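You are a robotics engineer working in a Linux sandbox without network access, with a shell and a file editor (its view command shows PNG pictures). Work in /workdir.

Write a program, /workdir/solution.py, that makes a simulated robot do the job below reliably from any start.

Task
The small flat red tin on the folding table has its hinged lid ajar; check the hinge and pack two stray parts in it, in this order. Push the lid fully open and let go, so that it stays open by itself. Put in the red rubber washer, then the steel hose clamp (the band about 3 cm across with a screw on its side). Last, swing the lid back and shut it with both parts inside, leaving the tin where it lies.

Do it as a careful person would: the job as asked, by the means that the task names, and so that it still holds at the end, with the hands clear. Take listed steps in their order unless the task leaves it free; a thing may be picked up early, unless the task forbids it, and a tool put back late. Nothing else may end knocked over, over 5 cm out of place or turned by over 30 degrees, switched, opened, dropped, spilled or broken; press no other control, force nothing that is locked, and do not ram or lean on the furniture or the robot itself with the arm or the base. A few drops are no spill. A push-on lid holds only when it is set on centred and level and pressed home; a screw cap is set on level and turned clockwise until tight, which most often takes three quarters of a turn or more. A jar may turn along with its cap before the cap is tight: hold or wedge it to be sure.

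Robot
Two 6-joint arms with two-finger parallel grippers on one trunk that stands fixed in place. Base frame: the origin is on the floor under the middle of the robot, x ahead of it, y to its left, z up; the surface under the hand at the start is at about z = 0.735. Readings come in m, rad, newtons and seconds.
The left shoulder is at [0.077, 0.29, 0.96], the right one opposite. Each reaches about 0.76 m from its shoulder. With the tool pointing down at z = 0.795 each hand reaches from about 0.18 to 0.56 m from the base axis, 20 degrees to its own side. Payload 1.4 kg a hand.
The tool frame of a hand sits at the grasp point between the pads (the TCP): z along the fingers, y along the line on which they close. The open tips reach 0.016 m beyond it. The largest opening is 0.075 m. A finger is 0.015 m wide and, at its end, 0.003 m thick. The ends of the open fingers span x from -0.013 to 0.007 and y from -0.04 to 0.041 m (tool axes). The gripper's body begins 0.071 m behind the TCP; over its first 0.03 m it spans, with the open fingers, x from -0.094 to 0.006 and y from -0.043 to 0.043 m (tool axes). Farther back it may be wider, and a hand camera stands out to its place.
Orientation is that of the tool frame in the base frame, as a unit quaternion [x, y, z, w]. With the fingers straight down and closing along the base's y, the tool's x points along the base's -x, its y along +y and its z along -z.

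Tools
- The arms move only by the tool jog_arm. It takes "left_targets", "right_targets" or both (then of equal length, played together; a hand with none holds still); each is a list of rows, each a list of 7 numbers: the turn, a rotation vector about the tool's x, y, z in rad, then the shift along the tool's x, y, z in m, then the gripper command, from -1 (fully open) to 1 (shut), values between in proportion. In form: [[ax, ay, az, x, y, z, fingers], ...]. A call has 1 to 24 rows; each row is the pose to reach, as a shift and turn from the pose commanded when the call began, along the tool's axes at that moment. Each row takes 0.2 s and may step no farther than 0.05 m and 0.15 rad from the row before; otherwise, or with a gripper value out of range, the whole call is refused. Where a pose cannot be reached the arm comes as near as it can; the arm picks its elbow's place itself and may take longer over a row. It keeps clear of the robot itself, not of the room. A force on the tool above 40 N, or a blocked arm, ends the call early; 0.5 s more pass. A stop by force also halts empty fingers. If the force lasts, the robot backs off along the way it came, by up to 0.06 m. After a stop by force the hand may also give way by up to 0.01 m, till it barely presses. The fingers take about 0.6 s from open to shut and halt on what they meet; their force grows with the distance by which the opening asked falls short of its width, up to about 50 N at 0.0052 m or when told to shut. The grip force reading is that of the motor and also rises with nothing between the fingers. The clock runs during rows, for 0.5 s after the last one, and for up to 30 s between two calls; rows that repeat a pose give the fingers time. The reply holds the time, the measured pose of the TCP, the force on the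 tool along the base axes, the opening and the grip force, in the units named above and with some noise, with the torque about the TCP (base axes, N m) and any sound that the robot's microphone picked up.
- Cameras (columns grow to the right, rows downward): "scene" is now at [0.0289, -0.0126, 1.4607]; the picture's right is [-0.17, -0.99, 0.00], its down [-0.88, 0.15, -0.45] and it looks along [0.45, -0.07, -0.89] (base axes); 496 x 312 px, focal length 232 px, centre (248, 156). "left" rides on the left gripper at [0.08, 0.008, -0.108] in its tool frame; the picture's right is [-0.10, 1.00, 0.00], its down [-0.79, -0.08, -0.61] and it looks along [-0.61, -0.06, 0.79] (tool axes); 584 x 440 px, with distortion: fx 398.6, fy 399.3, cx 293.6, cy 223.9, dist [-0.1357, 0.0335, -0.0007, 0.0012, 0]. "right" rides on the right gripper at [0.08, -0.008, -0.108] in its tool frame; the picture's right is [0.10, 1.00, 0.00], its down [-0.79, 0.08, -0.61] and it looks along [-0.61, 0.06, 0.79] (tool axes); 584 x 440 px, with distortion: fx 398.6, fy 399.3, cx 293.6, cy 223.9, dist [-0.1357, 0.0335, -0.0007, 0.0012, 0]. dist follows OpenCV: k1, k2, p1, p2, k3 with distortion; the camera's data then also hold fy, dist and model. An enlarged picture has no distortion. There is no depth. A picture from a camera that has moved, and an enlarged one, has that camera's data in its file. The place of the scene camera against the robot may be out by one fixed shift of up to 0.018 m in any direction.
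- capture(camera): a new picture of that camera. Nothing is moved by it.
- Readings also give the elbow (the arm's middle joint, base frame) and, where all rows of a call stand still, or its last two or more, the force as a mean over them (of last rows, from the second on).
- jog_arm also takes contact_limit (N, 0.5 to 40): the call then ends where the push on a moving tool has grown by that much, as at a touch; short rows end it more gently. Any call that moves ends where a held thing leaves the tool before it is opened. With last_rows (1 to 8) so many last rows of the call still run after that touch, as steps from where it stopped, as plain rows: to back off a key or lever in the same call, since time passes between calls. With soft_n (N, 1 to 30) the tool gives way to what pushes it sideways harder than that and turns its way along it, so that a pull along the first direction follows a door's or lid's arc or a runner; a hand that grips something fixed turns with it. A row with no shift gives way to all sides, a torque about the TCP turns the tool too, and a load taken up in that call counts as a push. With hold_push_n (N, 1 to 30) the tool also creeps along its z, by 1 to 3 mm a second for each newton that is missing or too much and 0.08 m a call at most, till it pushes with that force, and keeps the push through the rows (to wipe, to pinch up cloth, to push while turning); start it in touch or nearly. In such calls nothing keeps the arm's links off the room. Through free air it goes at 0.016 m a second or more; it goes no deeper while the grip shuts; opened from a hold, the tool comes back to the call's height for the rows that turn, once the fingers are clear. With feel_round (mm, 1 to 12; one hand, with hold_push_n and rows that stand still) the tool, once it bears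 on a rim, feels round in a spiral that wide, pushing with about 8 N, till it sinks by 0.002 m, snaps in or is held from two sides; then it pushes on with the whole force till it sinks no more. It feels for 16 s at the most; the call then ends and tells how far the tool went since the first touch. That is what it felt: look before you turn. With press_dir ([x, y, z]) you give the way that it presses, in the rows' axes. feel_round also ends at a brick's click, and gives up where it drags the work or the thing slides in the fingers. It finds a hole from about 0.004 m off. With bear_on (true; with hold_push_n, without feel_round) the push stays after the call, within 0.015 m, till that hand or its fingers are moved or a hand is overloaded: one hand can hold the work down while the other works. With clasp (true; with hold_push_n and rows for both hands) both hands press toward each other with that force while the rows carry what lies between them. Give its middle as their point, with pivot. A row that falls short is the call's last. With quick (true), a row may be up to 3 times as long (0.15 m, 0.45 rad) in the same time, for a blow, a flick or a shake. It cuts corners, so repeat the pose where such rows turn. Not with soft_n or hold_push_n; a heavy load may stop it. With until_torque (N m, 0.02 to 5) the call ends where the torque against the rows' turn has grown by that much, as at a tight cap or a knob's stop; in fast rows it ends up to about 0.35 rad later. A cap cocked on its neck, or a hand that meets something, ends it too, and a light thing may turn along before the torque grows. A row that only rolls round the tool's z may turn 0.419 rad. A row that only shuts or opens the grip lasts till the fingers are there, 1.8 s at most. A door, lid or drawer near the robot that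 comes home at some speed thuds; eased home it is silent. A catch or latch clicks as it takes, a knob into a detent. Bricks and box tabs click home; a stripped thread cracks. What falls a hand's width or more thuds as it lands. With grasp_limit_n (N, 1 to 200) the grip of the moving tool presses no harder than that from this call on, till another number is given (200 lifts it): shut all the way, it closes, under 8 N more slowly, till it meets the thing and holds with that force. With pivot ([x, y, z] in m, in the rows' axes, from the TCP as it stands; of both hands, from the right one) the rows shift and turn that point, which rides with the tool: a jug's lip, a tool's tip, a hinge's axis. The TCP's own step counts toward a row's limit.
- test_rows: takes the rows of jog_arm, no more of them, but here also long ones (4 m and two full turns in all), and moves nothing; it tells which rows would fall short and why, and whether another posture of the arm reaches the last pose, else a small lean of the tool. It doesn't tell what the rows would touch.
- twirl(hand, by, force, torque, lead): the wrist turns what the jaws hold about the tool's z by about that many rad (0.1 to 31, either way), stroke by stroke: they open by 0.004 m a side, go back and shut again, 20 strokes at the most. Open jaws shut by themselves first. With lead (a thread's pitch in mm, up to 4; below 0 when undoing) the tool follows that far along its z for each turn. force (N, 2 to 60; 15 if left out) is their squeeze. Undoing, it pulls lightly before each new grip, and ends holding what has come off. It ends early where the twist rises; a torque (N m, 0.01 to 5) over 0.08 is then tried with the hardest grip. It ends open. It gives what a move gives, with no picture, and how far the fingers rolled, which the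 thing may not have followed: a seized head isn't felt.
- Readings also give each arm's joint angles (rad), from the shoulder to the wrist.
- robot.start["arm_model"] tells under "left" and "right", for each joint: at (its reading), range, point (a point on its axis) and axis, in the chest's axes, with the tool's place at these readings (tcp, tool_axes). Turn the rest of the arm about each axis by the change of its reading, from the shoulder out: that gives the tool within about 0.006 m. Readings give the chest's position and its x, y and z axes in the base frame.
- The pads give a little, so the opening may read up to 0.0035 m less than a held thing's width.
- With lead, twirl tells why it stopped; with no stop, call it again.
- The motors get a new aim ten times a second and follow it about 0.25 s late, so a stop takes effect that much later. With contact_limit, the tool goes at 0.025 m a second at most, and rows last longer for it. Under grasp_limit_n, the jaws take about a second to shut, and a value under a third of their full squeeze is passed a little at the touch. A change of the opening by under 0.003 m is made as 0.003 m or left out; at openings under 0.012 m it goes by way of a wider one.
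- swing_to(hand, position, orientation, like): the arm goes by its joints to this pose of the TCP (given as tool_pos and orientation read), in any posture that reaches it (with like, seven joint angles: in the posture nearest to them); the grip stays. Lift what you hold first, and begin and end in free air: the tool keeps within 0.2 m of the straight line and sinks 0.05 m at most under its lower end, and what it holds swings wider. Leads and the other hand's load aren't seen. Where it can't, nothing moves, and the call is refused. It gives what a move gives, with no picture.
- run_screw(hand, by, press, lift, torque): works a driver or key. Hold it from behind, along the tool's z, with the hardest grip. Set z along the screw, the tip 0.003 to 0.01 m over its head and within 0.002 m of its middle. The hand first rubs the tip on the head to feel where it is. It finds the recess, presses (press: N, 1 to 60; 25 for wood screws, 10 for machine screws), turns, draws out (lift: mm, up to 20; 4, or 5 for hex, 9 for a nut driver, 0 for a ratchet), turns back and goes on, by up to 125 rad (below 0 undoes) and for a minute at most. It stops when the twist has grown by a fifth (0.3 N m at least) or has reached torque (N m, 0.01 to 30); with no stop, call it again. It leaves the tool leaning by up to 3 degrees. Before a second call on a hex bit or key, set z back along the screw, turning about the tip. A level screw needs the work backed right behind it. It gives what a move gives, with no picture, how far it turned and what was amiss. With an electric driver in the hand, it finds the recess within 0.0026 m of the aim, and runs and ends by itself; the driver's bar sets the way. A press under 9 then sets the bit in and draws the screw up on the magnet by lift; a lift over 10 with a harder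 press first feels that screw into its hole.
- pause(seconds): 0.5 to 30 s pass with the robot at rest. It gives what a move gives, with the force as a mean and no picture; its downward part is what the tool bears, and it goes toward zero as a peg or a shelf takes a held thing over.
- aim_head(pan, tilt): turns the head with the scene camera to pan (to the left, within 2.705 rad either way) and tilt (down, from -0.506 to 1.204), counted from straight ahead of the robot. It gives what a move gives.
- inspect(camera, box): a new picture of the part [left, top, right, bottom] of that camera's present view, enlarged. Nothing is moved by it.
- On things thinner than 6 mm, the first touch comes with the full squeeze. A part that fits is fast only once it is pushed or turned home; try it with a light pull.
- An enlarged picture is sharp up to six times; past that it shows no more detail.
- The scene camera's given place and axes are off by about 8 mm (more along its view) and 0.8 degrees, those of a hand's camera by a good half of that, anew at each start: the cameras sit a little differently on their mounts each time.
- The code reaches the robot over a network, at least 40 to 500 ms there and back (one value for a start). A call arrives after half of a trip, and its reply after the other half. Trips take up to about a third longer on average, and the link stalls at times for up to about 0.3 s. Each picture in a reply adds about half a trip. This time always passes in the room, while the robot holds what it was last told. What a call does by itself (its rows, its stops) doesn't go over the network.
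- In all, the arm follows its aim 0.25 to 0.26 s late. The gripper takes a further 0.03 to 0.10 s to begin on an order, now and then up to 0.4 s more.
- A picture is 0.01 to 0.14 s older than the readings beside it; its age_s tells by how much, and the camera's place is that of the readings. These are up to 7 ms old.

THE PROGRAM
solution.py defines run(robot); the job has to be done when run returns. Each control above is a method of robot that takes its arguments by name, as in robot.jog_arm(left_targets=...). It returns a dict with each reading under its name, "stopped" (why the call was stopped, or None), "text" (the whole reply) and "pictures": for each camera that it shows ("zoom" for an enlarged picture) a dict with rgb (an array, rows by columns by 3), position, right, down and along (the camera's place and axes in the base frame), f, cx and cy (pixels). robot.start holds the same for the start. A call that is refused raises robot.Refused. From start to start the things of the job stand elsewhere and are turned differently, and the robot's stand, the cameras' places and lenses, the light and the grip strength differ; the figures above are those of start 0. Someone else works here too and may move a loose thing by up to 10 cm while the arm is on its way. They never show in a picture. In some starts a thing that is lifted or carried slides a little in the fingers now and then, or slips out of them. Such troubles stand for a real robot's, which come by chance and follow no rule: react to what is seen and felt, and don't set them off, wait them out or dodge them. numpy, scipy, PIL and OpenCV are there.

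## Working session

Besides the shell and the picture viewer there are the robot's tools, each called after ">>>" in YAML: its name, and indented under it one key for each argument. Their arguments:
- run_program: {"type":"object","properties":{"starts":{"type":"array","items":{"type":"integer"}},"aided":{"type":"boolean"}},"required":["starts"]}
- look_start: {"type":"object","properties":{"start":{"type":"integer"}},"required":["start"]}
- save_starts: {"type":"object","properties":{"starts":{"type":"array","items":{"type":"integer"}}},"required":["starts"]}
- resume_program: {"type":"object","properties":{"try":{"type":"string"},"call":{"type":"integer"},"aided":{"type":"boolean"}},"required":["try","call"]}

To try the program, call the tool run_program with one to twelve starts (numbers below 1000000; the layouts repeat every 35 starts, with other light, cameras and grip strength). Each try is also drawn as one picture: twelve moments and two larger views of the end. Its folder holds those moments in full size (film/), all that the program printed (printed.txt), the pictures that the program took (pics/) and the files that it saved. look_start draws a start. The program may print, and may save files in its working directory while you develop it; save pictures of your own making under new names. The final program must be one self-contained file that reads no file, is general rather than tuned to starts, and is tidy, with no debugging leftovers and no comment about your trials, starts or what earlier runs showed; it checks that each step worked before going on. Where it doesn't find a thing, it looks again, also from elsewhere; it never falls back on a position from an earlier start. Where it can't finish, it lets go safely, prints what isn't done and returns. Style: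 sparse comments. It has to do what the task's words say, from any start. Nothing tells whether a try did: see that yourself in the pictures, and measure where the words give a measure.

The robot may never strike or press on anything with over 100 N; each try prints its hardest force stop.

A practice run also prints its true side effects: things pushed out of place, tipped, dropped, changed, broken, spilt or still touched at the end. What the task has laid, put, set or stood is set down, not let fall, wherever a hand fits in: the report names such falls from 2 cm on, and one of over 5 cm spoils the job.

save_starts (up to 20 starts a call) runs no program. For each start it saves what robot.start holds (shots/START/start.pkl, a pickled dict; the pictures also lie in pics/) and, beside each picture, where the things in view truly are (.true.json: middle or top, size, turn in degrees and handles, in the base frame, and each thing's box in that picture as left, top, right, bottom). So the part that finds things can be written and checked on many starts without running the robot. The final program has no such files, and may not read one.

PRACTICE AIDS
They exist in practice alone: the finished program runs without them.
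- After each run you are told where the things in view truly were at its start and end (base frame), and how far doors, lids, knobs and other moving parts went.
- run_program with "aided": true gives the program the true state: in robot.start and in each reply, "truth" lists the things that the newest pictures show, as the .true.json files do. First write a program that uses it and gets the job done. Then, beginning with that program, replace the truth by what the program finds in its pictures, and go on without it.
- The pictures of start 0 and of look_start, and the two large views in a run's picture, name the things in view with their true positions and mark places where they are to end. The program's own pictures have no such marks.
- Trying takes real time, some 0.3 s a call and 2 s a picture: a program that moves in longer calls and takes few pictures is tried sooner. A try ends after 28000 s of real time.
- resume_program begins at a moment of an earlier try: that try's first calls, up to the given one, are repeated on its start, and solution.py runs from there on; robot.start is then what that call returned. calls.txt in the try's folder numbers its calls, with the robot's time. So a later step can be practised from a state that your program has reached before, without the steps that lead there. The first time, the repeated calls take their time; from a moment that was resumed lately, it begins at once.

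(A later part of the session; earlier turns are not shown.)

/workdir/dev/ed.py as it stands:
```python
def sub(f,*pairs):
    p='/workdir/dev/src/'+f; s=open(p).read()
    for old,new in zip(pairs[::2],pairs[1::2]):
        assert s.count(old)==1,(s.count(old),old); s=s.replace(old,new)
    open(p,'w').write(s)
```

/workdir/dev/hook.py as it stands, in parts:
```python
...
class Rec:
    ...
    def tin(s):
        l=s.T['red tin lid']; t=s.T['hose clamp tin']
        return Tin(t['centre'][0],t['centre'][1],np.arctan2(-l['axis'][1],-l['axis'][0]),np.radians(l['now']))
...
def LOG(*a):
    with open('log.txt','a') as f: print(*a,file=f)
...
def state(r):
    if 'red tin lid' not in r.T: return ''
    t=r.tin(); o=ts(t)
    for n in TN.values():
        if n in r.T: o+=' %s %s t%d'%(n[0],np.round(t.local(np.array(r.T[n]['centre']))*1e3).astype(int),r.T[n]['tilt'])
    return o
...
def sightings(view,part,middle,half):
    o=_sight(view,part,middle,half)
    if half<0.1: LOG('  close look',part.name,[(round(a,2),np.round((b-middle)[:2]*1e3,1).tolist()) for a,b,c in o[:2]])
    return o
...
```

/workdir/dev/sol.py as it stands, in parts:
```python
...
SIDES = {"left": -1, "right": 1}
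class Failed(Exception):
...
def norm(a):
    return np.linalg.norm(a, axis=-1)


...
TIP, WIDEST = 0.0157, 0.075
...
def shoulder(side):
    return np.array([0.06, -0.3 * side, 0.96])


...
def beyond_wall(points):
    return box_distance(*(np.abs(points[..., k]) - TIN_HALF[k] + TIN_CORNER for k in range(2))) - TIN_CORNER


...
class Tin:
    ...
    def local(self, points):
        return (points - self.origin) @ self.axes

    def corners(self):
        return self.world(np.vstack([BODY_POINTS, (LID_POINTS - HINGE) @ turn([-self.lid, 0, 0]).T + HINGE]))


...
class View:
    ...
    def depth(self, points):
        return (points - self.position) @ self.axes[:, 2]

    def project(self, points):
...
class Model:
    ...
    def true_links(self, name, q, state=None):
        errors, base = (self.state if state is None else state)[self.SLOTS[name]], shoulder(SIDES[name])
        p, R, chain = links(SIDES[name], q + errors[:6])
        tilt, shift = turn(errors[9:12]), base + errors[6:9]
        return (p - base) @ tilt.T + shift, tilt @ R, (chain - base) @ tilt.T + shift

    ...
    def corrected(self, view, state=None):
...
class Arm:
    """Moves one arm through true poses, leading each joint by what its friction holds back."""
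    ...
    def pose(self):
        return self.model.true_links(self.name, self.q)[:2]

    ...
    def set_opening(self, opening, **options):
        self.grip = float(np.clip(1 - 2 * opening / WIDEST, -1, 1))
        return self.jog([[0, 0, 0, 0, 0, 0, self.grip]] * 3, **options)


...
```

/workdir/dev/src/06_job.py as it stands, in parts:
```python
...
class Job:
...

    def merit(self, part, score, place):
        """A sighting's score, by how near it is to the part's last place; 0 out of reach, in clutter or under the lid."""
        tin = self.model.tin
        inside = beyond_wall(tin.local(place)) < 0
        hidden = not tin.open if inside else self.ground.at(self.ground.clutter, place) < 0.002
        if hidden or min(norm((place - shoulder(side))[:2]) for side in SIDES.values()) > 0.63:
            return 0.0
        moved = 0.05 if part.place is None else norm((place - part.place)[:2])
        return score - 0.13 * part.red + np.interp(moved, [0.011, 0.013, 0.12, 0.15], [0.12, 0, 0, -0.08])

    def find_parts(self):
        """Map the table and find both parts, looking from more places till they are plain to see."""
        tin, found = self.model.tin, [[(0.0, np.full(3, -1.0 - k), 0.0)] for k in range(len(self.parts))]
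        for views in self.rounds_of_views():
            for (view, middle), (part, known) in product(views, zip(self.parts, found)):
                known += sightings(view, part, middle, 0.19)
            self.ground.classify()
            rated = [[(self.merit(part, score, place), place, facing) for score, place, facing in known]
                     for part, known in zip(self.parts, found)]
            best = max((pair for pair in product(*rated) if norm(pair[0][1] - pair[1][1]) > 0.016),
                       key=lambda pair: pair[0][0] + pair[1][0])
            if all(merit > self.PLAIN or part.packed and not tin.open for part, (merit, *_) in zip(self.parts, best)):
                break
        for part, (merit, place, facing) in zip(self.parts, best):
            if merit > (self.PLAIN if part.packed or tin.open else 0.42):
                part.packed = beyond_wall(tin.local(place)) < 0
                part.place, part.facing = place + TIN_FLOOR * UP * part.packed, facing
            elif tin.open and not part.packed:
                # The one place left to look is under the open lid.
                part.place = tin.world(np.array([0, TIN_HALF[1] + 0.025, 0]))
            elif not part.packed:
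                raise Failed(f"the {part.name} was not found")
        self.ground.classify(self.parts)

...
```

```bash
cd /workdir/dev; export OMP_NUM_THREADS=1; cat > e1.py <<'EOF'
from ed import sub
sub('06_job.py','''        if hidden or min(norm((place - shoulder(side))[:2]) for side in SIDES.values()) > 0.63:
            return 0.0
        moved = 0.05 if part.place is None else norm((place - part.place)[:2])
        return score - 0.13 * part.red + np.interp(moved, [0.011, 0.013, 0.12, 0.15], [0.12, 0, 0, -0.08])
''','''        moved = 0.05 if part.place is None else norm((place - part.place)[:2])
        expected = np.interp(moved, [0.011, 0.013, 0.12, 0.15], [0.12, 0, 0, -0.08])
        remote = np.interp(norm(place[:2]), [0.58, 0.68, 0.72], [0, 0.1, 1])
        return 0.0 if hidden else score - 0.13 * part.red + expected - remote
''','''by how near it is to the part's last place; 0 out of reach, in clutter or under the lid."""''','''by how near it is to the part's last place and to the robot; 0 in clutter or under the lid."""''',
'''                known += sightings(view, part, middle, 0.19)
''','''                known += [(score, place, facing) for score, place, facing in sightings(view, part, middle, 0.19)
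                          if view.camera == "scene" or self.behind_tin(place)]
''','''    def merit(self''','''    def behind_tin(self, place):
        """Whether the tin hides at least some of a part at this place from the head."""
        seen = self.model.corrected(self.head)
        hull = cv2.convexHull(np.float32(seen.project(self.model.tin.corners())))
        return cv2.pointPolygonTest(hull, tuple(seen.project(place)), True) > -0.018 * seen.lens[0, 0] / seen.depth(place)

    def merit(self''')
EOF
python e1.py; cat > x_thud.py <<'EOF'
_pl=Job.push_lid
def push_lid(s,arm,plan,push):
    if plan.last: return _pl(s,arm,plan,push)
    f=arm.follow
    def g(rows,pressing=False,**k):
        if not pressing or len(rows)<20: return f(rows,pressing,**k)
        for ch in np.array_split(rows,len(rows)//2):
            f(ch,pressing,**k); s.robot.capture(camera='scene'); tip=s.model.tin.local(arm.pose[0]+TIP*arm.pose[1][:,2])
            LOG('  ROW tip',np.round(tip*1e3),state(s.robot)[:42],s.robot.last[arm.name+'_force'])
    arm.follow=g
    try: _pl(s,arm,plan,push)
    finally: del arm.follow
Job.push_lid=push_lid
# a drop on the way, once for each part
_carry=Job.carry; DROPPED={}
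def carry(s,part,spots):
    inside=beyond_wall(s.model.tin.local(spots[0][0]))<0
    if not inside or part.name in DROPPED: return _carry(s,part,spots)
    DROPPED[part.name]=1; F=Arm.follow
    def g(arm,rows,pressing=False,**k):
        if arm.grip>0.9 and arm.opening>0.012 and DROPPED[part.name]==1 and len(rows)>5:
            DROPPED[part.name]=2; P=s.model.tin.local(arm.model.true_links(arm.name,rows)[0]); d=beyond_wall(P)
            want=np.random.default_rng(int(s.robot.last['time_s']*1000)).choice([0.05,0.02,0.008,0.0,-0.008]); k=max(int(np.argmin(np.abs(d-want)+(np.arange(len(d))<3))),3)
            F(arm,rows[:k+1]); LOG('  DROP',part.name,np.round(P[k]*1e3),'wall',round(d[k]*1e3)); arm.set_opening(0.045); arm.set_opening(0); raise Failed('dropped')
        return F(arm,rows,pressing,**k)
    Arm.follow=g
    try: _carry(s,part,spots)
    finally: Arm.follow=F
Job.carry=carry
EOF
python build.py hook.py x_thud.py; grep -l -i -e 'left the' -e 'slip' ../runs/*/log.txt ../runs/*/printed.txt
```

```text
../runs/021_start12/log.txt
../runs/021_start12/printed.txt
```

>>> run_program:
  starts: [22,23,28,31,32,33,34,55]
  aided: true

```text
start 22: the program ran to its end; ended at 449 s after 238 calls; force stops 0; side effects: none; picture: runs/027_start22/film.png
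truly, at the start (base frame, m): red tin lid middle [0.401, -0.047, 0.781], turned to 44.7 degrees (shut 0.0, open 130.0); new washer middle [0.375, 0.164, 0.738], turned -54.0 degrees; hose clamp tin middle [0.403, -0.035, 0.744], turned 170.0 degrees; hose clamp middle [0.367, 0.052, 0.739], turned 161.0 degrees; rubber eraser block middle [0.365, -0.166, 0.747], turned -10.0 degrees; rubber stopper middle [0.363, -0.199, 0.746], turned 0.0 degrees; flapper chain middle [0.465, 0.088, 0.738], turned -90.0 degrees; square key middle [0.386, -0.184, 0.742], turned -101.0 degrees; dark nut middle [0.398, -0.183, 0.741], turned 0.0 degrees; steel coupler middle [0.402, -0.202, 0.744], turned 0.0 degrees; brass slug middle [0.414, -0.185, 0.741], turned 0.0 degrees; flux brush middle [0.427, -0.145, 0.741], turned 3.0 degrees; carpenter pencil middle [0.429, -0.175, 0.741], turned -18.0 degrees; rubber washer middle [0.43, -0.2, 0.74], turned 0.0 degrees; large socket middle [0.449, -0.201, 0.748], turned 0.0 degrees; toilet flapper middle [0.538, 0.09, 0.754], turned -23.0 degrees
truly, at the end (base frame, m): red tin lid middle [0.403, -0.037, 0.755], turned to -0.0 degrees (shut 0.0, open 130.0); new washer middle [0.385, -0.023, 0.742], turned -87.0 degrees; hose clamp tin middle [0.403, -0.037, 0.744], turned 171.0 degrees; hose clamp middle [0.431, -0.038, 0.743], turned 160.0 degrees; left tool box latch middle [0.307, -0.485, 0.924], turned to 84.0 degrees (shut 0.0, open 100.0); screw packet middle [0.419, -0.454, 0.825], turned 4.0 degrees; parts dish middle [0.422, -0.465, 0.83], turned 1.0 degrees; cotter pin middle [0.439, -0.48, 0.822], turned 13.0 degrees; bright nut middle [0.362, -0.339, 0.741], turned 0.0 degrees; green cap middle [0.374, -0.319,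 0.744], turned 0.0 degrees; bagged brass nuts middle [0.428, -0.522, 0.825], turned 1.0 degrees; pocket screwdriver middle [0.433, -0.307, 0.744], turned -4.0 degrees; rubber stopper middle [0.363, -0.199, 0.746], turned 0.0 degrees; steel spacer middle [0.447, -0.325, 0.741], turned 0.0 degrees; steel ferrule middle [0.445, -0.296, 0.742], turned 0.0 degrees; rivet sachet middle [0.537, -0.475, 0.845], turned -98.0 degrees
truly, parts that move: red tin lid turns from 0 (shut) to 130 (open) degrees: 44.7 at the start, -0 to 130 on the way, -0 at the end; large roller wheel turns from 0 (shut) to 360 (open) degrees: 0.7 at the start, 0.7 to 0.7 on the way, 0.7 at the end; left tool box latch turns from 0 (shut) to 100 (open) degrees: 84 at the start, 84 to 84 on the way, 84 at the end
Backing off: dropped
Backing off: dropped
Done: both parts are in the tin and its lid is shut.
t 448 cpu 90 calls 239

start 23: the program ran to its end; ended at 991 s after 439 calls; force stops 0; side effects: none; picture: runs/027_start23/film.png
truly, at the start (base frame, m): red tin lid middle [0.415, -0.082, 0.781], turned to 44.7 degrees (shut 0.0, open 130.0); new washer middle [0.311, 0.122, 0.738], turned 8.0 degrees; hose clamp tin middle [0.411, -0.071, 0.744], turned -158.0 degrees; hose clamp middle [0.406, 0.045, 0.739], turned 161.0 degrees; rubber eraser block middle [0.415, -0.216, 0.747], turned -10.0 degrees; rubber stopper middle [0.413, -0.249, 0.746], turned 0.0 degrees; square key middle [0.436, -0.234, 0.742], turned -101.0 degrees; dark nut middle [0.448, -0.233, 0.741], turned 0.0 degrees; flapper chain middle [0.515, 0.038, 0.738], turned -90.0 degrees; steel coupler middle [0.452, -0.252, 0.744], turned 0.0 degrees; flux brush middle [0.477, -0.195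, 0.741], turned 3.0 degrees; brass slug middle [0.464, -0.235, 0.741], turned 0.0 degrees; carpenter pencil middle [0.479, -0.225, 0.741], turned -18.0 degrees; rubber washer middle [0.48, -0.25, 0.74], turned 0.0 degrees; large socket middle [0.499, -0.251, 0.748], turned 0.0 degrees; toilet flapper middle [0.588, 0.04, 0.754], turned -23.0 degrees
truly, at the end (base frame, m): red tin lid middle [0.415, -0.068, 0.76], turned to 6.8 degrees (shut 0.0, open 130.0); hose clamp tin middle [0.415, -0.067, 0.744], turned -157.0 degrees; hose clamp middle [0.395, -0.043, 0.757], turned 124.0 degrees; left tool box latch middle [0.357, -0.535, 0.924], turned to 84.0 degrees (shut 0.0, open 100.0); green cap middle [0.424, -0.369, 0.744], turned 0.0 degrees; rubber stopper middle [0.413, -0.249, 0.746], turned 0.0 degrees; parts dish middle [0.472, -0.515, 0.83], turned 1.0 degrees; rubber eraser block middle [0.415, -0.216, 0.747], turned -10.0 degrees; pocket screwdriver middle [0.483, -0.357, 0.744], turned -4.0 degrees; steel coupler middle [0.452, -0.252, 0.744], turned 0.0 degrees; square key middle [0.436, -0.234, 0.742], turned -101.0 degrees; dark nut middle [0.448, -0.233, 0.741], turned 0.0 degrees; brass slug middle [0.464, -0.235, 0.741], turned 0.0 degrees; steel ferrule middle [0.495, -0.346, 0.742], turned 0.0 degrees; rubber washer middle [0.48, -0.25, 0.74], turned 0.0 degrees; steel spacer middle [0.497, -0.375, 0.741], turned 0.0 degrees
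truly, parts that move: red tin lid turns from 0 (shut) to 130 (open) degrees: 44.7 at the start, 6.6 to 130 on the way, 6.8 at the end; left tool box latch turns from 0 (shut) to 100 (open) degrees: 84 at the start, 84 to 84 on the way, 84 at the end; large roller wheel turns from 0 (shut) to 360 (open) degrees: 0.7 at the start, 0.7 to 0.7 on the way, 0.7 at the end
Backing off: dropped
Backing off: dropped
Not done: shut the lid
t 990 cpu 142 calls 440

start 28: the program ran to its end; ended at 568 s after 288 calls; force stops 0; side effects: none; picture: runs/027_start28/film.png
truly, at the start (base frame, m): red tin lid middle [0.374, 0.038, 0.781], turned to 44.7 degrees (shut 0.0, open 130.0); new washer middle [0.471, 0.085, 0.738], turned -65.0 degrees; hose clamp tin middle [0.362, 0.038, 0.744], turned -90.0 degrees; hose clamp middle [0.327, 0.145, 0.739], turned 91.0 degrees; rubber eraser block middle [0.415, -0.166, 0.747], turned -10.0 degrees; rubber stopper middle [0.413, -0.199, 0.746], turned 0.0 degrees; square key middle [0.436, -0.184, 0.742], turned -101.0 degrees; dark nut middle [0.448, -0.183, 0.741], turned 0.0 degrees; steel coupler middle [0.452, -0.202, 0.744], turned 0.0 degrees; brass slug middle [0.464, -0.185, 0.741], turned 0.0 degrees; flux brush middle [0.477, -0.145, 0.741], turned 3.0 degrees; carpenter pencil middle [0.479, -0.175, 0.741], turned -18.0 degrees; rubber washer middle [0.48, -0.2, 0.74], turned 0.0 degrees; large socket middle [0.499, -0.201, 0.748], turned 0.0 degrees; flapper chain middle [0.515, 0.088, 0.738], turned -90.0 degrees; green cap middle [0.424, -0.319, 0.744], turned 0.0 degrees
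truly, at the end (base frame, m): red tin lid middle [0.363, 0.037, 0.755], turned to -0.0 degrees (shut 0.0, open 130.0); hose clamp tin middle [0.363, 0.037, 0.744], turned -89.0 degrees; left tool box latch middle [0.357, -0.484, 0.924], turned to 84.0 degrees (shut 0.0, open 100.0); parts dish middle [0.472, -0.465, 0.83], turned 1.0 degrees; green cap middle [0.424, -0.319, 0.744], turned 0.0 degrees; cotter pin middle [0.489, -0.48, 0.822], turned 13.0 degrees; pocket screwdriver middle [0.483, -0.307, 0.744], turned -4.0 degrees; bagged brass nuts middle [0.478, -0.522, 0.825], turned 1.0 degrees; rubber stopper middle [0.413, -0.199, 0.746], turned 0.0 degrees; rubber eraser block middle [0.415, -0.166, 0.747], turned -10.0 degrees; steel ferrule middle [0.495, -0.296, 0.742], turned 0.0 degrees; steel coupler middle [0.452, -0.202, 0.744], turned 0.0 degrees; steel spacer middle [0.497, -0.325, 0.741], turned 0.0 degrees; square key middle [0.436, -0.184, 0.742], turned -101.0 degrees; dark nut middle [0.448, -0.183, 0.741], turned 0.0 degrees; brass slug middle [0.464, -0.185, 0.741], turned 0.0 degrees
truly, parts that move: red tin lid turns from 0 (shut) to 130 (open) degrees: 44.7 at the start, -0 to 130 on the way, -0 at the end; large roller wheel turns from 0 (shut) to 360 (open) degrees: 0.7 at the start, 0.7 to 0.7 on the way, 0.7 at the end; left tool box latch turns from 0 (shut) to 100 (open) degrees: 84 at the start, 84 to 84 on the way, 84 at the end
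Backing off: the washer is not where it was
Backing off: the washer is not where it was
Backing off: the washer is not where it was
Backing off: dropped
Done: both parts are in the tin and its lid is shut.
t 567 cpu 127 calls 289

start 31: the program ran to its end; ended at 432 s after 248 calls; force stops 0; side effects: none; picture: runs/027_start31/film.png
truly, at the start (base frame, m): red tin lid middle [0.415, 0.015, 0.781], turned to 44.7 degrees (shut 0.0, open 130.0); new washer middle [0.478, 0.236, 0.738], turned -77.0 degrees; hose clamp tin middle [0.423, 0.024, 0.744], turned 138.0 degrees; hose clamp middle [0.433, 0.23, 0.739], turned -42.0 degrees; rubber eraser block middle [0.465, -0.116, 0.747], turned -10.0 degrees; rubber stopper middle [0.463, -0.149, 0.746], turned 0.0 degrees; square key middle [0.486, -0.134, 0.742], turned -101.0 degrees; dark nut middle [0.498, -0.133, 0.741], turned 0.0 degrees; steel coupler middle [0.502, -0.152, 0.744], turned 0.0 degrees; brass slug middle [0.514, -0.135, 0.741], turned 0.0 degrees; flux brush middle [0.527, -0.095, 0.741], turned 3.0 degrees; carpenter pencil middle [0.529, -0.125, 0.741], turned -18.0 degrees; rubber washer middle [0.53, -0.15, 0.74], turned 0.0 degrees; green cap middle [0.474, -0.269, 0.744], turned 0.0 degrees; large socket middle [0.549, -0.151, 0.748], turned 0.0 degrees; pocket screwdriver middle [0.533, -0.257, 0.744], turned -4.0 degrees
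truly, at the end (base frame, m): red tin lid middle [0.422, 0.024, 0.755], turned to -0.0 degrees (shut 0.0, open 130.0); new washer middle [0.441, 0.004, 0.742], turned -102.0 degrees; hose clamp tin middle [0.422, 0.024, 0.744], turned 138.0 degrees; hose clamp middle [0.401, 0.035, 0.743], turned -112.0 degrees; left tool box latch middle [0.407, -0.435, 0.924], turned to 84.0 degrees (shut 0.0, open 100.0); parts dish middle [0.522, -0.415, 0.83], turned 1.0 degrees; bagged brass nuts middle [0.528, -0.472, 0.825], turned 1.0 degrees; green cap middle [0.474, -0.269, 0.744], turned 0.0 degrees; pocket screwdriver middle [0.533, -0.257, 0.744], turned -4.0 degrees; fittings box middle [0.52, -0.5, 0.775], turned 0.0 degrees; rubber stopper middle [0.463, -0.149, 0.746], turned 0.0 degrees; steel spacer middle [0.547, -0.275, 0.741], turned 0.0 degrees; steel ferrule middle [0.545, -0.246, 0.742], turned 0.0 degrees; rubber eraser block middle [0.465, -0.116, 0.747], turned -10.0 degrees; steel coupler middle [0.502, -0.152, 0.744], turned 0.0 degrees; putty tub lid middle [0.638, -0.421, 0.841], turned 0.0 degrees
truly, parts that move: red tin lid turns from 0 (shut) to 130 (open) degrees: 44.7 at the start, -0 to 130 on the way, -0 at the end; large roller wheel turns from 0 (shut) to 360 (open) degrees: 0.7 at the start, 0.7 to 0.7 on the way, 0.7 at the end; left tool box latch turns from 0 (shut) to 100 (open) degrees: 84 at the start, 84 to 84 on the way, 84 at the end; right tool box latch turns from 0 (shut) to 100 (open) degrees: 84 at the start, 84 to 84 on the way, 84 at the end
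Backing off: dropped
Backing off: the washer is not where it was
Backing off: dropped
Done: both parts are in the tin and its lid is shut.
t 432 cpu 98 calls 249

start 32: the program ran to its end; ended at 1118 s after 408 calls; force stops 0; side effects: none; picture: runs/027_start32/film.png
truly, at the start (base frame, m): red tin lid middle [0.449, -0.017, 0.781], turned to 44.7 degrees (shut 0.0, open 130.0); new washer middle [0.423, 0.178, 0.738], turned -42.0 degrees; hose clamp tin middle [0.448, -0.005, 0.744], turned -176.0 degrees; hose clamp middle [0.419, 0.073, 0.739], turned -12.0 degrees; flapper chain middle [0.515, 0.138, 0.738], turned -90.0 degrees; toilet flapper middle [0.588, 0.14, 0.754], turned -23.0 degrees; rubber eraser block middle [0.415, -0.116, 0.747], turned -10.0 degrees; rubber stopper middle [0.413, -0.149, 0.746], turned 0.0 degrees; large roller wheel middle [0.603, 0.094, 0.747], turned to 0.7 degrees (shut 0.0, open 360.0); square key middle [0.436, -0.134, 0.742], turned -101.0 degrees; dark nut middle [0.448, -0.133, 0.741], turned 0.0 degrees; steel coupler middle [0.452, -0.152, 0.744], turned 0.0 degrees; brass slug middle [0.464, -0.135, 0.741], turned 0.0 degrees; flux brush middle [0.477, -0.095, 0.741], turned 3.0 degrees; bagged supply tube middle [0.596, 0.309, 0.745], turned -2.0 degrees; carpenter pencil middle [0.479, -0.125, 0.741], turned -18.0 degrees
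truly, at the end (base frame, m): red tin lid middle [0.448, -0.021, 0.784], turned to 51.4 degrees (shut 0.0, open 130.0); new washer middle [0.423, -0.004, 0.742], turned -47.0 degrees; hose clamp tin middle [0.448, -0.006, 0.744], turned -177.0 degrees; hose clamp middle [0.435, 0.013, 0.75], turned 5.0 degrees; left tool box latch middle [0.357, -0.435, 0.924], turned to 84.0 degrees (shut 0.0, open 100.0); screw packet middle [0.469, -0.404, 0.825], turned 4.0 degrees; parts dish middle [0.472, -0.415, 0.83], turned 1.0 degrees; cotter pin middle [0.489, -0.43, 0.822], turned 13.0 degrees; bagged brass nuts middle [0.478, -0.472, 0.825], turned 1.0 degrees; bright nut middle [0.411, -0.288, 0.741], turned 0.0 degrees; green cap middle [0.423, -0.268, 0.744], turned 0.0 degrees; bagged slip washers middle [0.472, -0.531, 0.826], turned 6.0 degrees; pocket screwdriver middle [0.482, -0.256, 0.744], turned -4.0 degrees; fittings box middle [0.47, -0.5, 0.775], turned 0.0 degrees; steel spacer middle [0.497, -0.274, 0.741], turned 0.0 degrees; rivet sachet middle [0.587, -0.425, 0.845], turned -98.0 degrees
truly, parts that move: red tin lid turns from 0 (shut) to 130 (open) degrees: 44.7 at the start, 44.3 to 130 on the way, 51.4 at the end; large roller wheel turns from 0 (shut) to 360 (open) degrees: 0.7 at the start, 0.7 to 0.7 on the way, 0.7 at the end; left tool box latch turns from 0 (shut) to 100 (open) degrees: 84 at the start, 84 to 84 on the way, 84 at the end
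Backing off: the washer is not where it was
Backing off: dropped
Backing off: the hose clamp was not found
Backing off: the hose clamp was not found
Backing off: no hand can reach the hose clamp
Backing off: no hand can reach the hose clamp
Backing off: no hand can reach the hose clamp
Backing off: no hand can reach the hose clamp
Backing off: no hand can reach the hose clamp
Backing off: no hand can reach the hose clamp
Not done: put in the hose clamp, shut the lid
t 1118 cpu 190 calls 409

start 33: the program ran to its end; ended at 962 s after 426 calls; force stops 0; side effects: none; picture: runs/027_start33/film.png
truly, at the start (base frame, m): red tin lid middle [0.426, -0.073, 0.781], turned to 45.0 degrees (shut 0.0, open 130.0); new washer middle [0.361, 0.123, 0.738], turned -16.0 degrees; hose clamp tin middle [0.425, -0.084, 0.744], turned -5.0 degrees; hose clamp middle [0.332, 0.012, 0.739], turned 171.0 degrees; rubber stopper middle [0.413, -0.199, 0.746], turned 0.0 degrees; rubber eraser block middle [0.415, -0.166, 0.747], turned -10.0 degrees; square key middle [0.436, -0.184, 0.742], turned -101.0 degrees; steel coupler middle [0.452, -0.202, 0.744], turned 0.0 degrees; dark nut middle [0.448, -0.183, 0.741], turned 0.0 degrees; brass slug middle [0.464, -0.185, 0.741], turned 0.0 degrees; green cap middle [0.424, -0.319, 0.744], turned 0.0 degrees; rubber washer middle [0.48, -0.2, 0.74], turned 0.0 degrees; carpenter pencil middle [0.479, -0.175, 0.741], turned -18.0 degrees; large socket middle [0.499, -0.201, 0.748], turned 0.0 degrees; flux brush middle [0.477, -0.145, 0.741], turned 3.0 degrees; steel ferrule middle [0.495, -0.296, 0.742], turned 0.0 degrees
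truly, at the end (base frame, m): red tin lid middle [0.432, -0.063, 0.786], turned to 57.3 degrees (shut 0.0, open 130.0); new washer middle [0.377, -0.087, 0.749], turned -94.0 degrees; hose clamp tin middle [0.431, -0.081, 0.744], turned -5.0 degrees; hose clamp middle [0.316, 0.0, 0.746], turned -74.0 degrees; left tool box latch middle [0.357, -0.485, 0.924], turned to 84.0 degrees (shut 0.0, open 100.0); screw packet middle [0.469, -0.454, 0.825], turned 4.0 degrees; parts dish middle [0.472, -0.465, 0.83], turned 1.0 degrees; green cap middle [0.424, -0.319, 0.744], turned 0.0 degrees; cotter pin middle [0.489, -0.48, 0.822], turned 13.0 degrees; bagged brass nuts middle [0.478, -0.522, 0.825], turned 1.0 degrees; pocket screwdriver middle [0.483, -0.307, 0.744], turned -4.0 degrees; rubber stopper middle [0.413, -0.199, 0.746], turned 0.0 degrees; steel spacer middle [0.497, -0.325, 0.741], turned 0.0 degrees; steel ferrule middle [0.495, -0.296, 0.742], turned 0.0 degrees; rubber eraser block middle [0.415, -0.166, 0.747], turned -10.0 degrees; steel coupler middle [0.452, -0.202, 0.744], turned 0.0 degrees
truly, parts that move: red tin lid turns from 0 (shut) to 130 (open) degrees: 45 at the start, 44.7 to 130 on the way, 57.3 at the end; left tool box latch turns from 0 (shut) to 100 (open) degrees: 84 at the start, 84 to 84 on the way, 84 at the end; large roller wheel turns from 0 (shut) to 360 (open) degrees: 0.7 at the start, 0.7 to 0.7 on the way, 0.7 at the end
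Backing off: dropped
Backing off: the washer is not where it was
Backing off: the hose clamp is not in the fingers
Backing off: the left arm did not get through (stopped in row 8 (left hand): the held thing left the tool; the commanded pose is now the measured one)
Backing off: the hand did not come to rest on the tin
Backing off: the hose clamp was not found
Backing off: the hose clamp was not found
Backing off: the hose clamp was not found
Backing off: the hose clamp was not found
Backing off: the hose clamp was not found
Not done: put in the hose clamp, shut the lid
t 962 cpu 200 calls 427

start 34: the program ran to its end; ended at 421 s after 205 calls; force stops 0; side effects: none; picture: runs/027_start34/film.png
truly, at the start (base frame, m): red tin lid middle [0.443, -0.002, 0.781], turned to 44.7 degrees (shut 0.0, open 130.0); new washer middle [0.44, 0.236, 0.738], turned 68.0 degrees; hose clamp tin middle [0.438, 0.009, 0.744], turned -156.0 degrees; hose clamp middle [0.329, 0.059, 0.739], turned -1.0 degrees; rubber eraser block middle [0.415, -0.116, 0.747], turned -10.0 degrees; rubber stopper middle [0.413, -0.149, 0.746], turned 0.0 degrees; square key middle [0.436, -0.134, 0.742], turned -101.0 degrees; dark nut middle [0.448, -0.133, 0.741], turned 0.0 degrees; steel coupler middle [0.452, -0.152, 0.744], turned 0.0 degrees; brass slug middle [0.464, -0.135, 0.741], turned 0.0 degrees; flux brush middle [0.477, -0.095, 0.741], turned 3.0 degrees; carpenter pencil middle [0.479, -0.125, 0.741], turned -18.0 degrees; rubber washer middle [0.48, -0.15, 0.74], turned 0.0 degrees; large socket middle [0.499, -0.151, 0.748], turned 0.0 degrees; green cap middle [0.424, -0.269, 0.744], turned 0.0 degrees; pocket screwdriver middle [0.483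, -0.257, 0.744], turned -4.0 degrees
truly, at the end (base frame, m): red tin lid middle [0.439, 0.008, 0.755], turned to -0.0 degrees (shut 0.0, open 130.0); new washer middle [0.464, 0.029, 0.742], turned 40.0 degrees; hose clamp tin middle [0.439, 0.008, 0.744], turned -156.0 degrees; hose clamp middle [0.421, -0.007, 0.743], turned -52.0 degrees; left tool box latch middle [0.357, -0.435, 0.924], turned to 84.0 degrees (shut 0.0, open 100.0); parts dish middle [0.472, -0.415, 0.83], turned 1.0 degrees; bagged brass nuts middle [0.478, -0.472, 0.825], turned 1.0 degrees; green cap middle [0.424, -0.269, 0.744], turned 0.0 degrees; bagged slip washers middle [0.472, -0.531, 0.826], turned 6.0 degrees; pocket screwdriver middle [0.483, -0.257, 0.744], turned -4.0 degrees; fittings box middle [0.47, -0.5, 0.775], turned 0.0 degrees; rivet sachet middle [0.587, -0.425, 0.845], turned -98.0 degrees; steel spacer middle [0.497, -0.275, 0.741], turned 0.0 degrees; putty tub lid middle [0.588, -0.421, 0.841], turned 0.0 degrees; rubber stopper middle [0.413, -0.149, 0.746], turned 0.0 degrees; steel ferrule middle [0.495, -0.246, 0.742], turned 0.0 degrees
truly, parts that move: red tin lid turns from 0 (shut) to 130 (open) degrees: 44.7 at the start, -0 to 130 on the way, -0 at the end; left tool box latch turns from 0 (shut) to 100 (open) degrees: 84 at the start, 84 to 84 on the way, 84 at the end; large roller wheel turns from 0 (shut) to 360 (open) degrees: 0.7 at the start, 0.7 to 0.7 on the way, 0.7 at the end
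Backing off: dropped
Backing off: dropped
Done: both parts are in the tin and its lid is shut.
t 421 cpu 82 calls 206

start 55: the program ran to its end; ended at 564 s after 265 calls; force stops 0; side effects: none; picture: runs/027_start55/film.png
truly, at the start (base frame, m): red tin lid middle [0.375, -0.05, 0.781], turned to 44.7 degrees (shut 0.0, open 130.0); new washer middle [0.378, 0.034, 0.738], turned 119.0 degrees; hose clamp tin middle [0.376, -0.038, 0.744], turned 177.0 degrees; hose clamp middle [0.271, 0.017, 0.739], turned -120.0 degrees; rubber eraser block middle [0.365, -0.166, 0.747], turned -10.0 degrees; rubber stopper middle [0.363, -0.199, 0.746], turned 0.0 degrees; flapper chain middle [0.465, 0.088, 0.738], turned -90.0 degrees; square key middle [0.386, -0.184, 0.742], turned -101.0 degrees; dark nut middle [0.398, -0.183, 0.741], turned 0.0 degrees; steel coupler middle [0.402, -0.202, 0.744], turned 0.0 degrees; brass slug middle [0.414, -0.185, 0.741], turned 0.0 degrees; flux brush middle [0.427, -0.145, 0.741], turned 3.0 degrees; carpenter pencil middle [0.429, -0.175, 0.741], turned -18.0 degrees; rubber washer middle [0.43, -0.2, 0.74], turned 0.0 degrees; large socket middle [0.449, -0.201, 0.748], turned 0.0 degrees; toilet flapper middle [0.538, 0.09, 0.754], turned -23.0 degrees
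truly, at the end (base frame, m): red tin lid middle [0.376, -0.038, 0.755], turned to -0.0 degrees (shut 0.0, open 130.0); new washer middle [0.353, -0.027, 0.742], turned -165.0 degrees; hose clamp tin middle [0.376, -0.038, 0.744], turned 177.0 degrees; hose clamp middle [0.398, -0.033, 0.743], turned -99.0 degrees; left tool box latch middle [0.307, -0.485, 0.924], turned to 84.0 degrees (shut 0.0, open 100.0); screw packet middle [0.419, -0.454, 0.825], turned 4.0 degrees; parts dish middle [0.422, -0.465, 0.83], turned 1.0 degrees; cotter pin middle [0.439, -0.48, 0.822], turned 13.0 degrees; green cap middle [0.374, -0.319, 0.744], turned 0.0 degrees; bagged brass nuts middle [0.428, -0.522, 0.825], turned 1.0 degrees; pocket screwdriver middle [0.433, -0.307, 0.744], turned -4.0 degrees; rubber stopper middle [0.363, -0.199, 0.746], turned 0.0 degrees; steel spacer middle [0.447, -0.325, 0.741], turned 0.0 degrees; steel ferrule middle [0.445, -0.296, 0.742], turned 0.0 degrees; rivet sachet middle [0.537, -0.475, 0.845], turned -98.0 degrees; putty tub lid middle [0.538, -0.471, 0.841], turned 0.0 degrees
truly, parts that move: red tin lid turns from 0 (shut) to 130 (open) degrees: 44.7 at the start, -0 to 130 on the way, -0 at the end; left tool box latch turns from 0 (shut) to 100 (open) degrees: 84 at the start, 84 to 84 on the way, 84 at the end; large roller wheel turns from 0 (shut) to 360 (open) degrees: 0.7 at the start, 0.7 to 0.7 on the way, 0.7 at the end
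Backing off: the right arm did not get through (it fell short)
Backing off: the right arm did not get through (it fell short)
Backing off: dropped
Backing off: dropped
Done: both parts are in the tin and its lid is shut.
t 564 cpu 134 calls 266
```

```bash
cd /workdir; ls; ls dev dev/src; wc -l dev/src/*; cat dev/lg.sh; cat dev/build.py
```

```text
dev
pics
runs
shots
solution.py
start0
dev:
a1.py
a10.py
a11.py
a12.py
a13.py
a14.py
a15.py
a2.py
a3.py
a4.py
a5.py
a6.py
a7.py
a8.py
a9.py
base.py
build.py
c1.py
c2.py
c3.py
coll.pkl
d1.pkl
d1.py
data.py
e1.py
ed.py
f1.py
f2.py
f3.py
force.py
g1.py
g2.py
grid.py
h1.py
h2.py
h3.py
h4.py
h5.py
h6.py
hook.py
kin.py
lg.sh
lib0.py
m0.png
m1.png
m2.png
mkreal.py
mont.py
mont2.py
o1.txt
o2.txt
obs.pkl
off.py
real.pkl
real.py
sol.py
src
src_v1
src_v2
src_v3
src_v4
t1.py
t10.py
t11.py
t12.py
t13.py
t14.py
t15.py
t16.py
t17.py
t18.py
t2.py
t3.py
t4.py
t5.py
t6.py
t7.py
t8.py
t9.py
tab.py
tinfit.py
v.png
v1.py
v2.py
v3.py
v4.py
x_aided.py
x_lid.py
x_q.py
x_shape.py
x_survey.py
x_thud.py

dev/src:
01_geometry.py
02_model.py
03_parts.py
04_arm.py
05_plan.py
06_job.py
  252 dev/src/01_geometry.py
  291 dev/src/02_model.py
  125 dev/src/03_parts.py
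  150 dev/src/04_arm.py
  231 dev/src/05_plan.py
  346 dev/src/06_job.py
 1395 total
#!/bin/bash
# brief log
for r in "$@"; do echo "== $r"; grep -v -e '^  grip' -e '^  found' -e '^   fit' /workdir/runs/$r/log.txt | sed -e "s/\[('step.*)\] (/(/" -e 's/np.float[0-9]*//g' | grep -e FAILED -e '>>' -e '!!' -e lidplan -e '^carry' ${EXTRA:+-e "$EXTRA"} | cut -c1-190; done
import glob,sys
src='\n\n'.join(open(f).read() for f in sorted(glob.glob('/workdir/dev/src/*.py')))
open('/workdir/dev/sol.py','w').write(src)
if len(sys.argv)>1:
    extra=''.join('\n\n'+open('/workdir/dev/'+a).read() for a in sys.argv[1:] if a!='final')
    open('/workdir/solution.py','w').write(src+extra)
```

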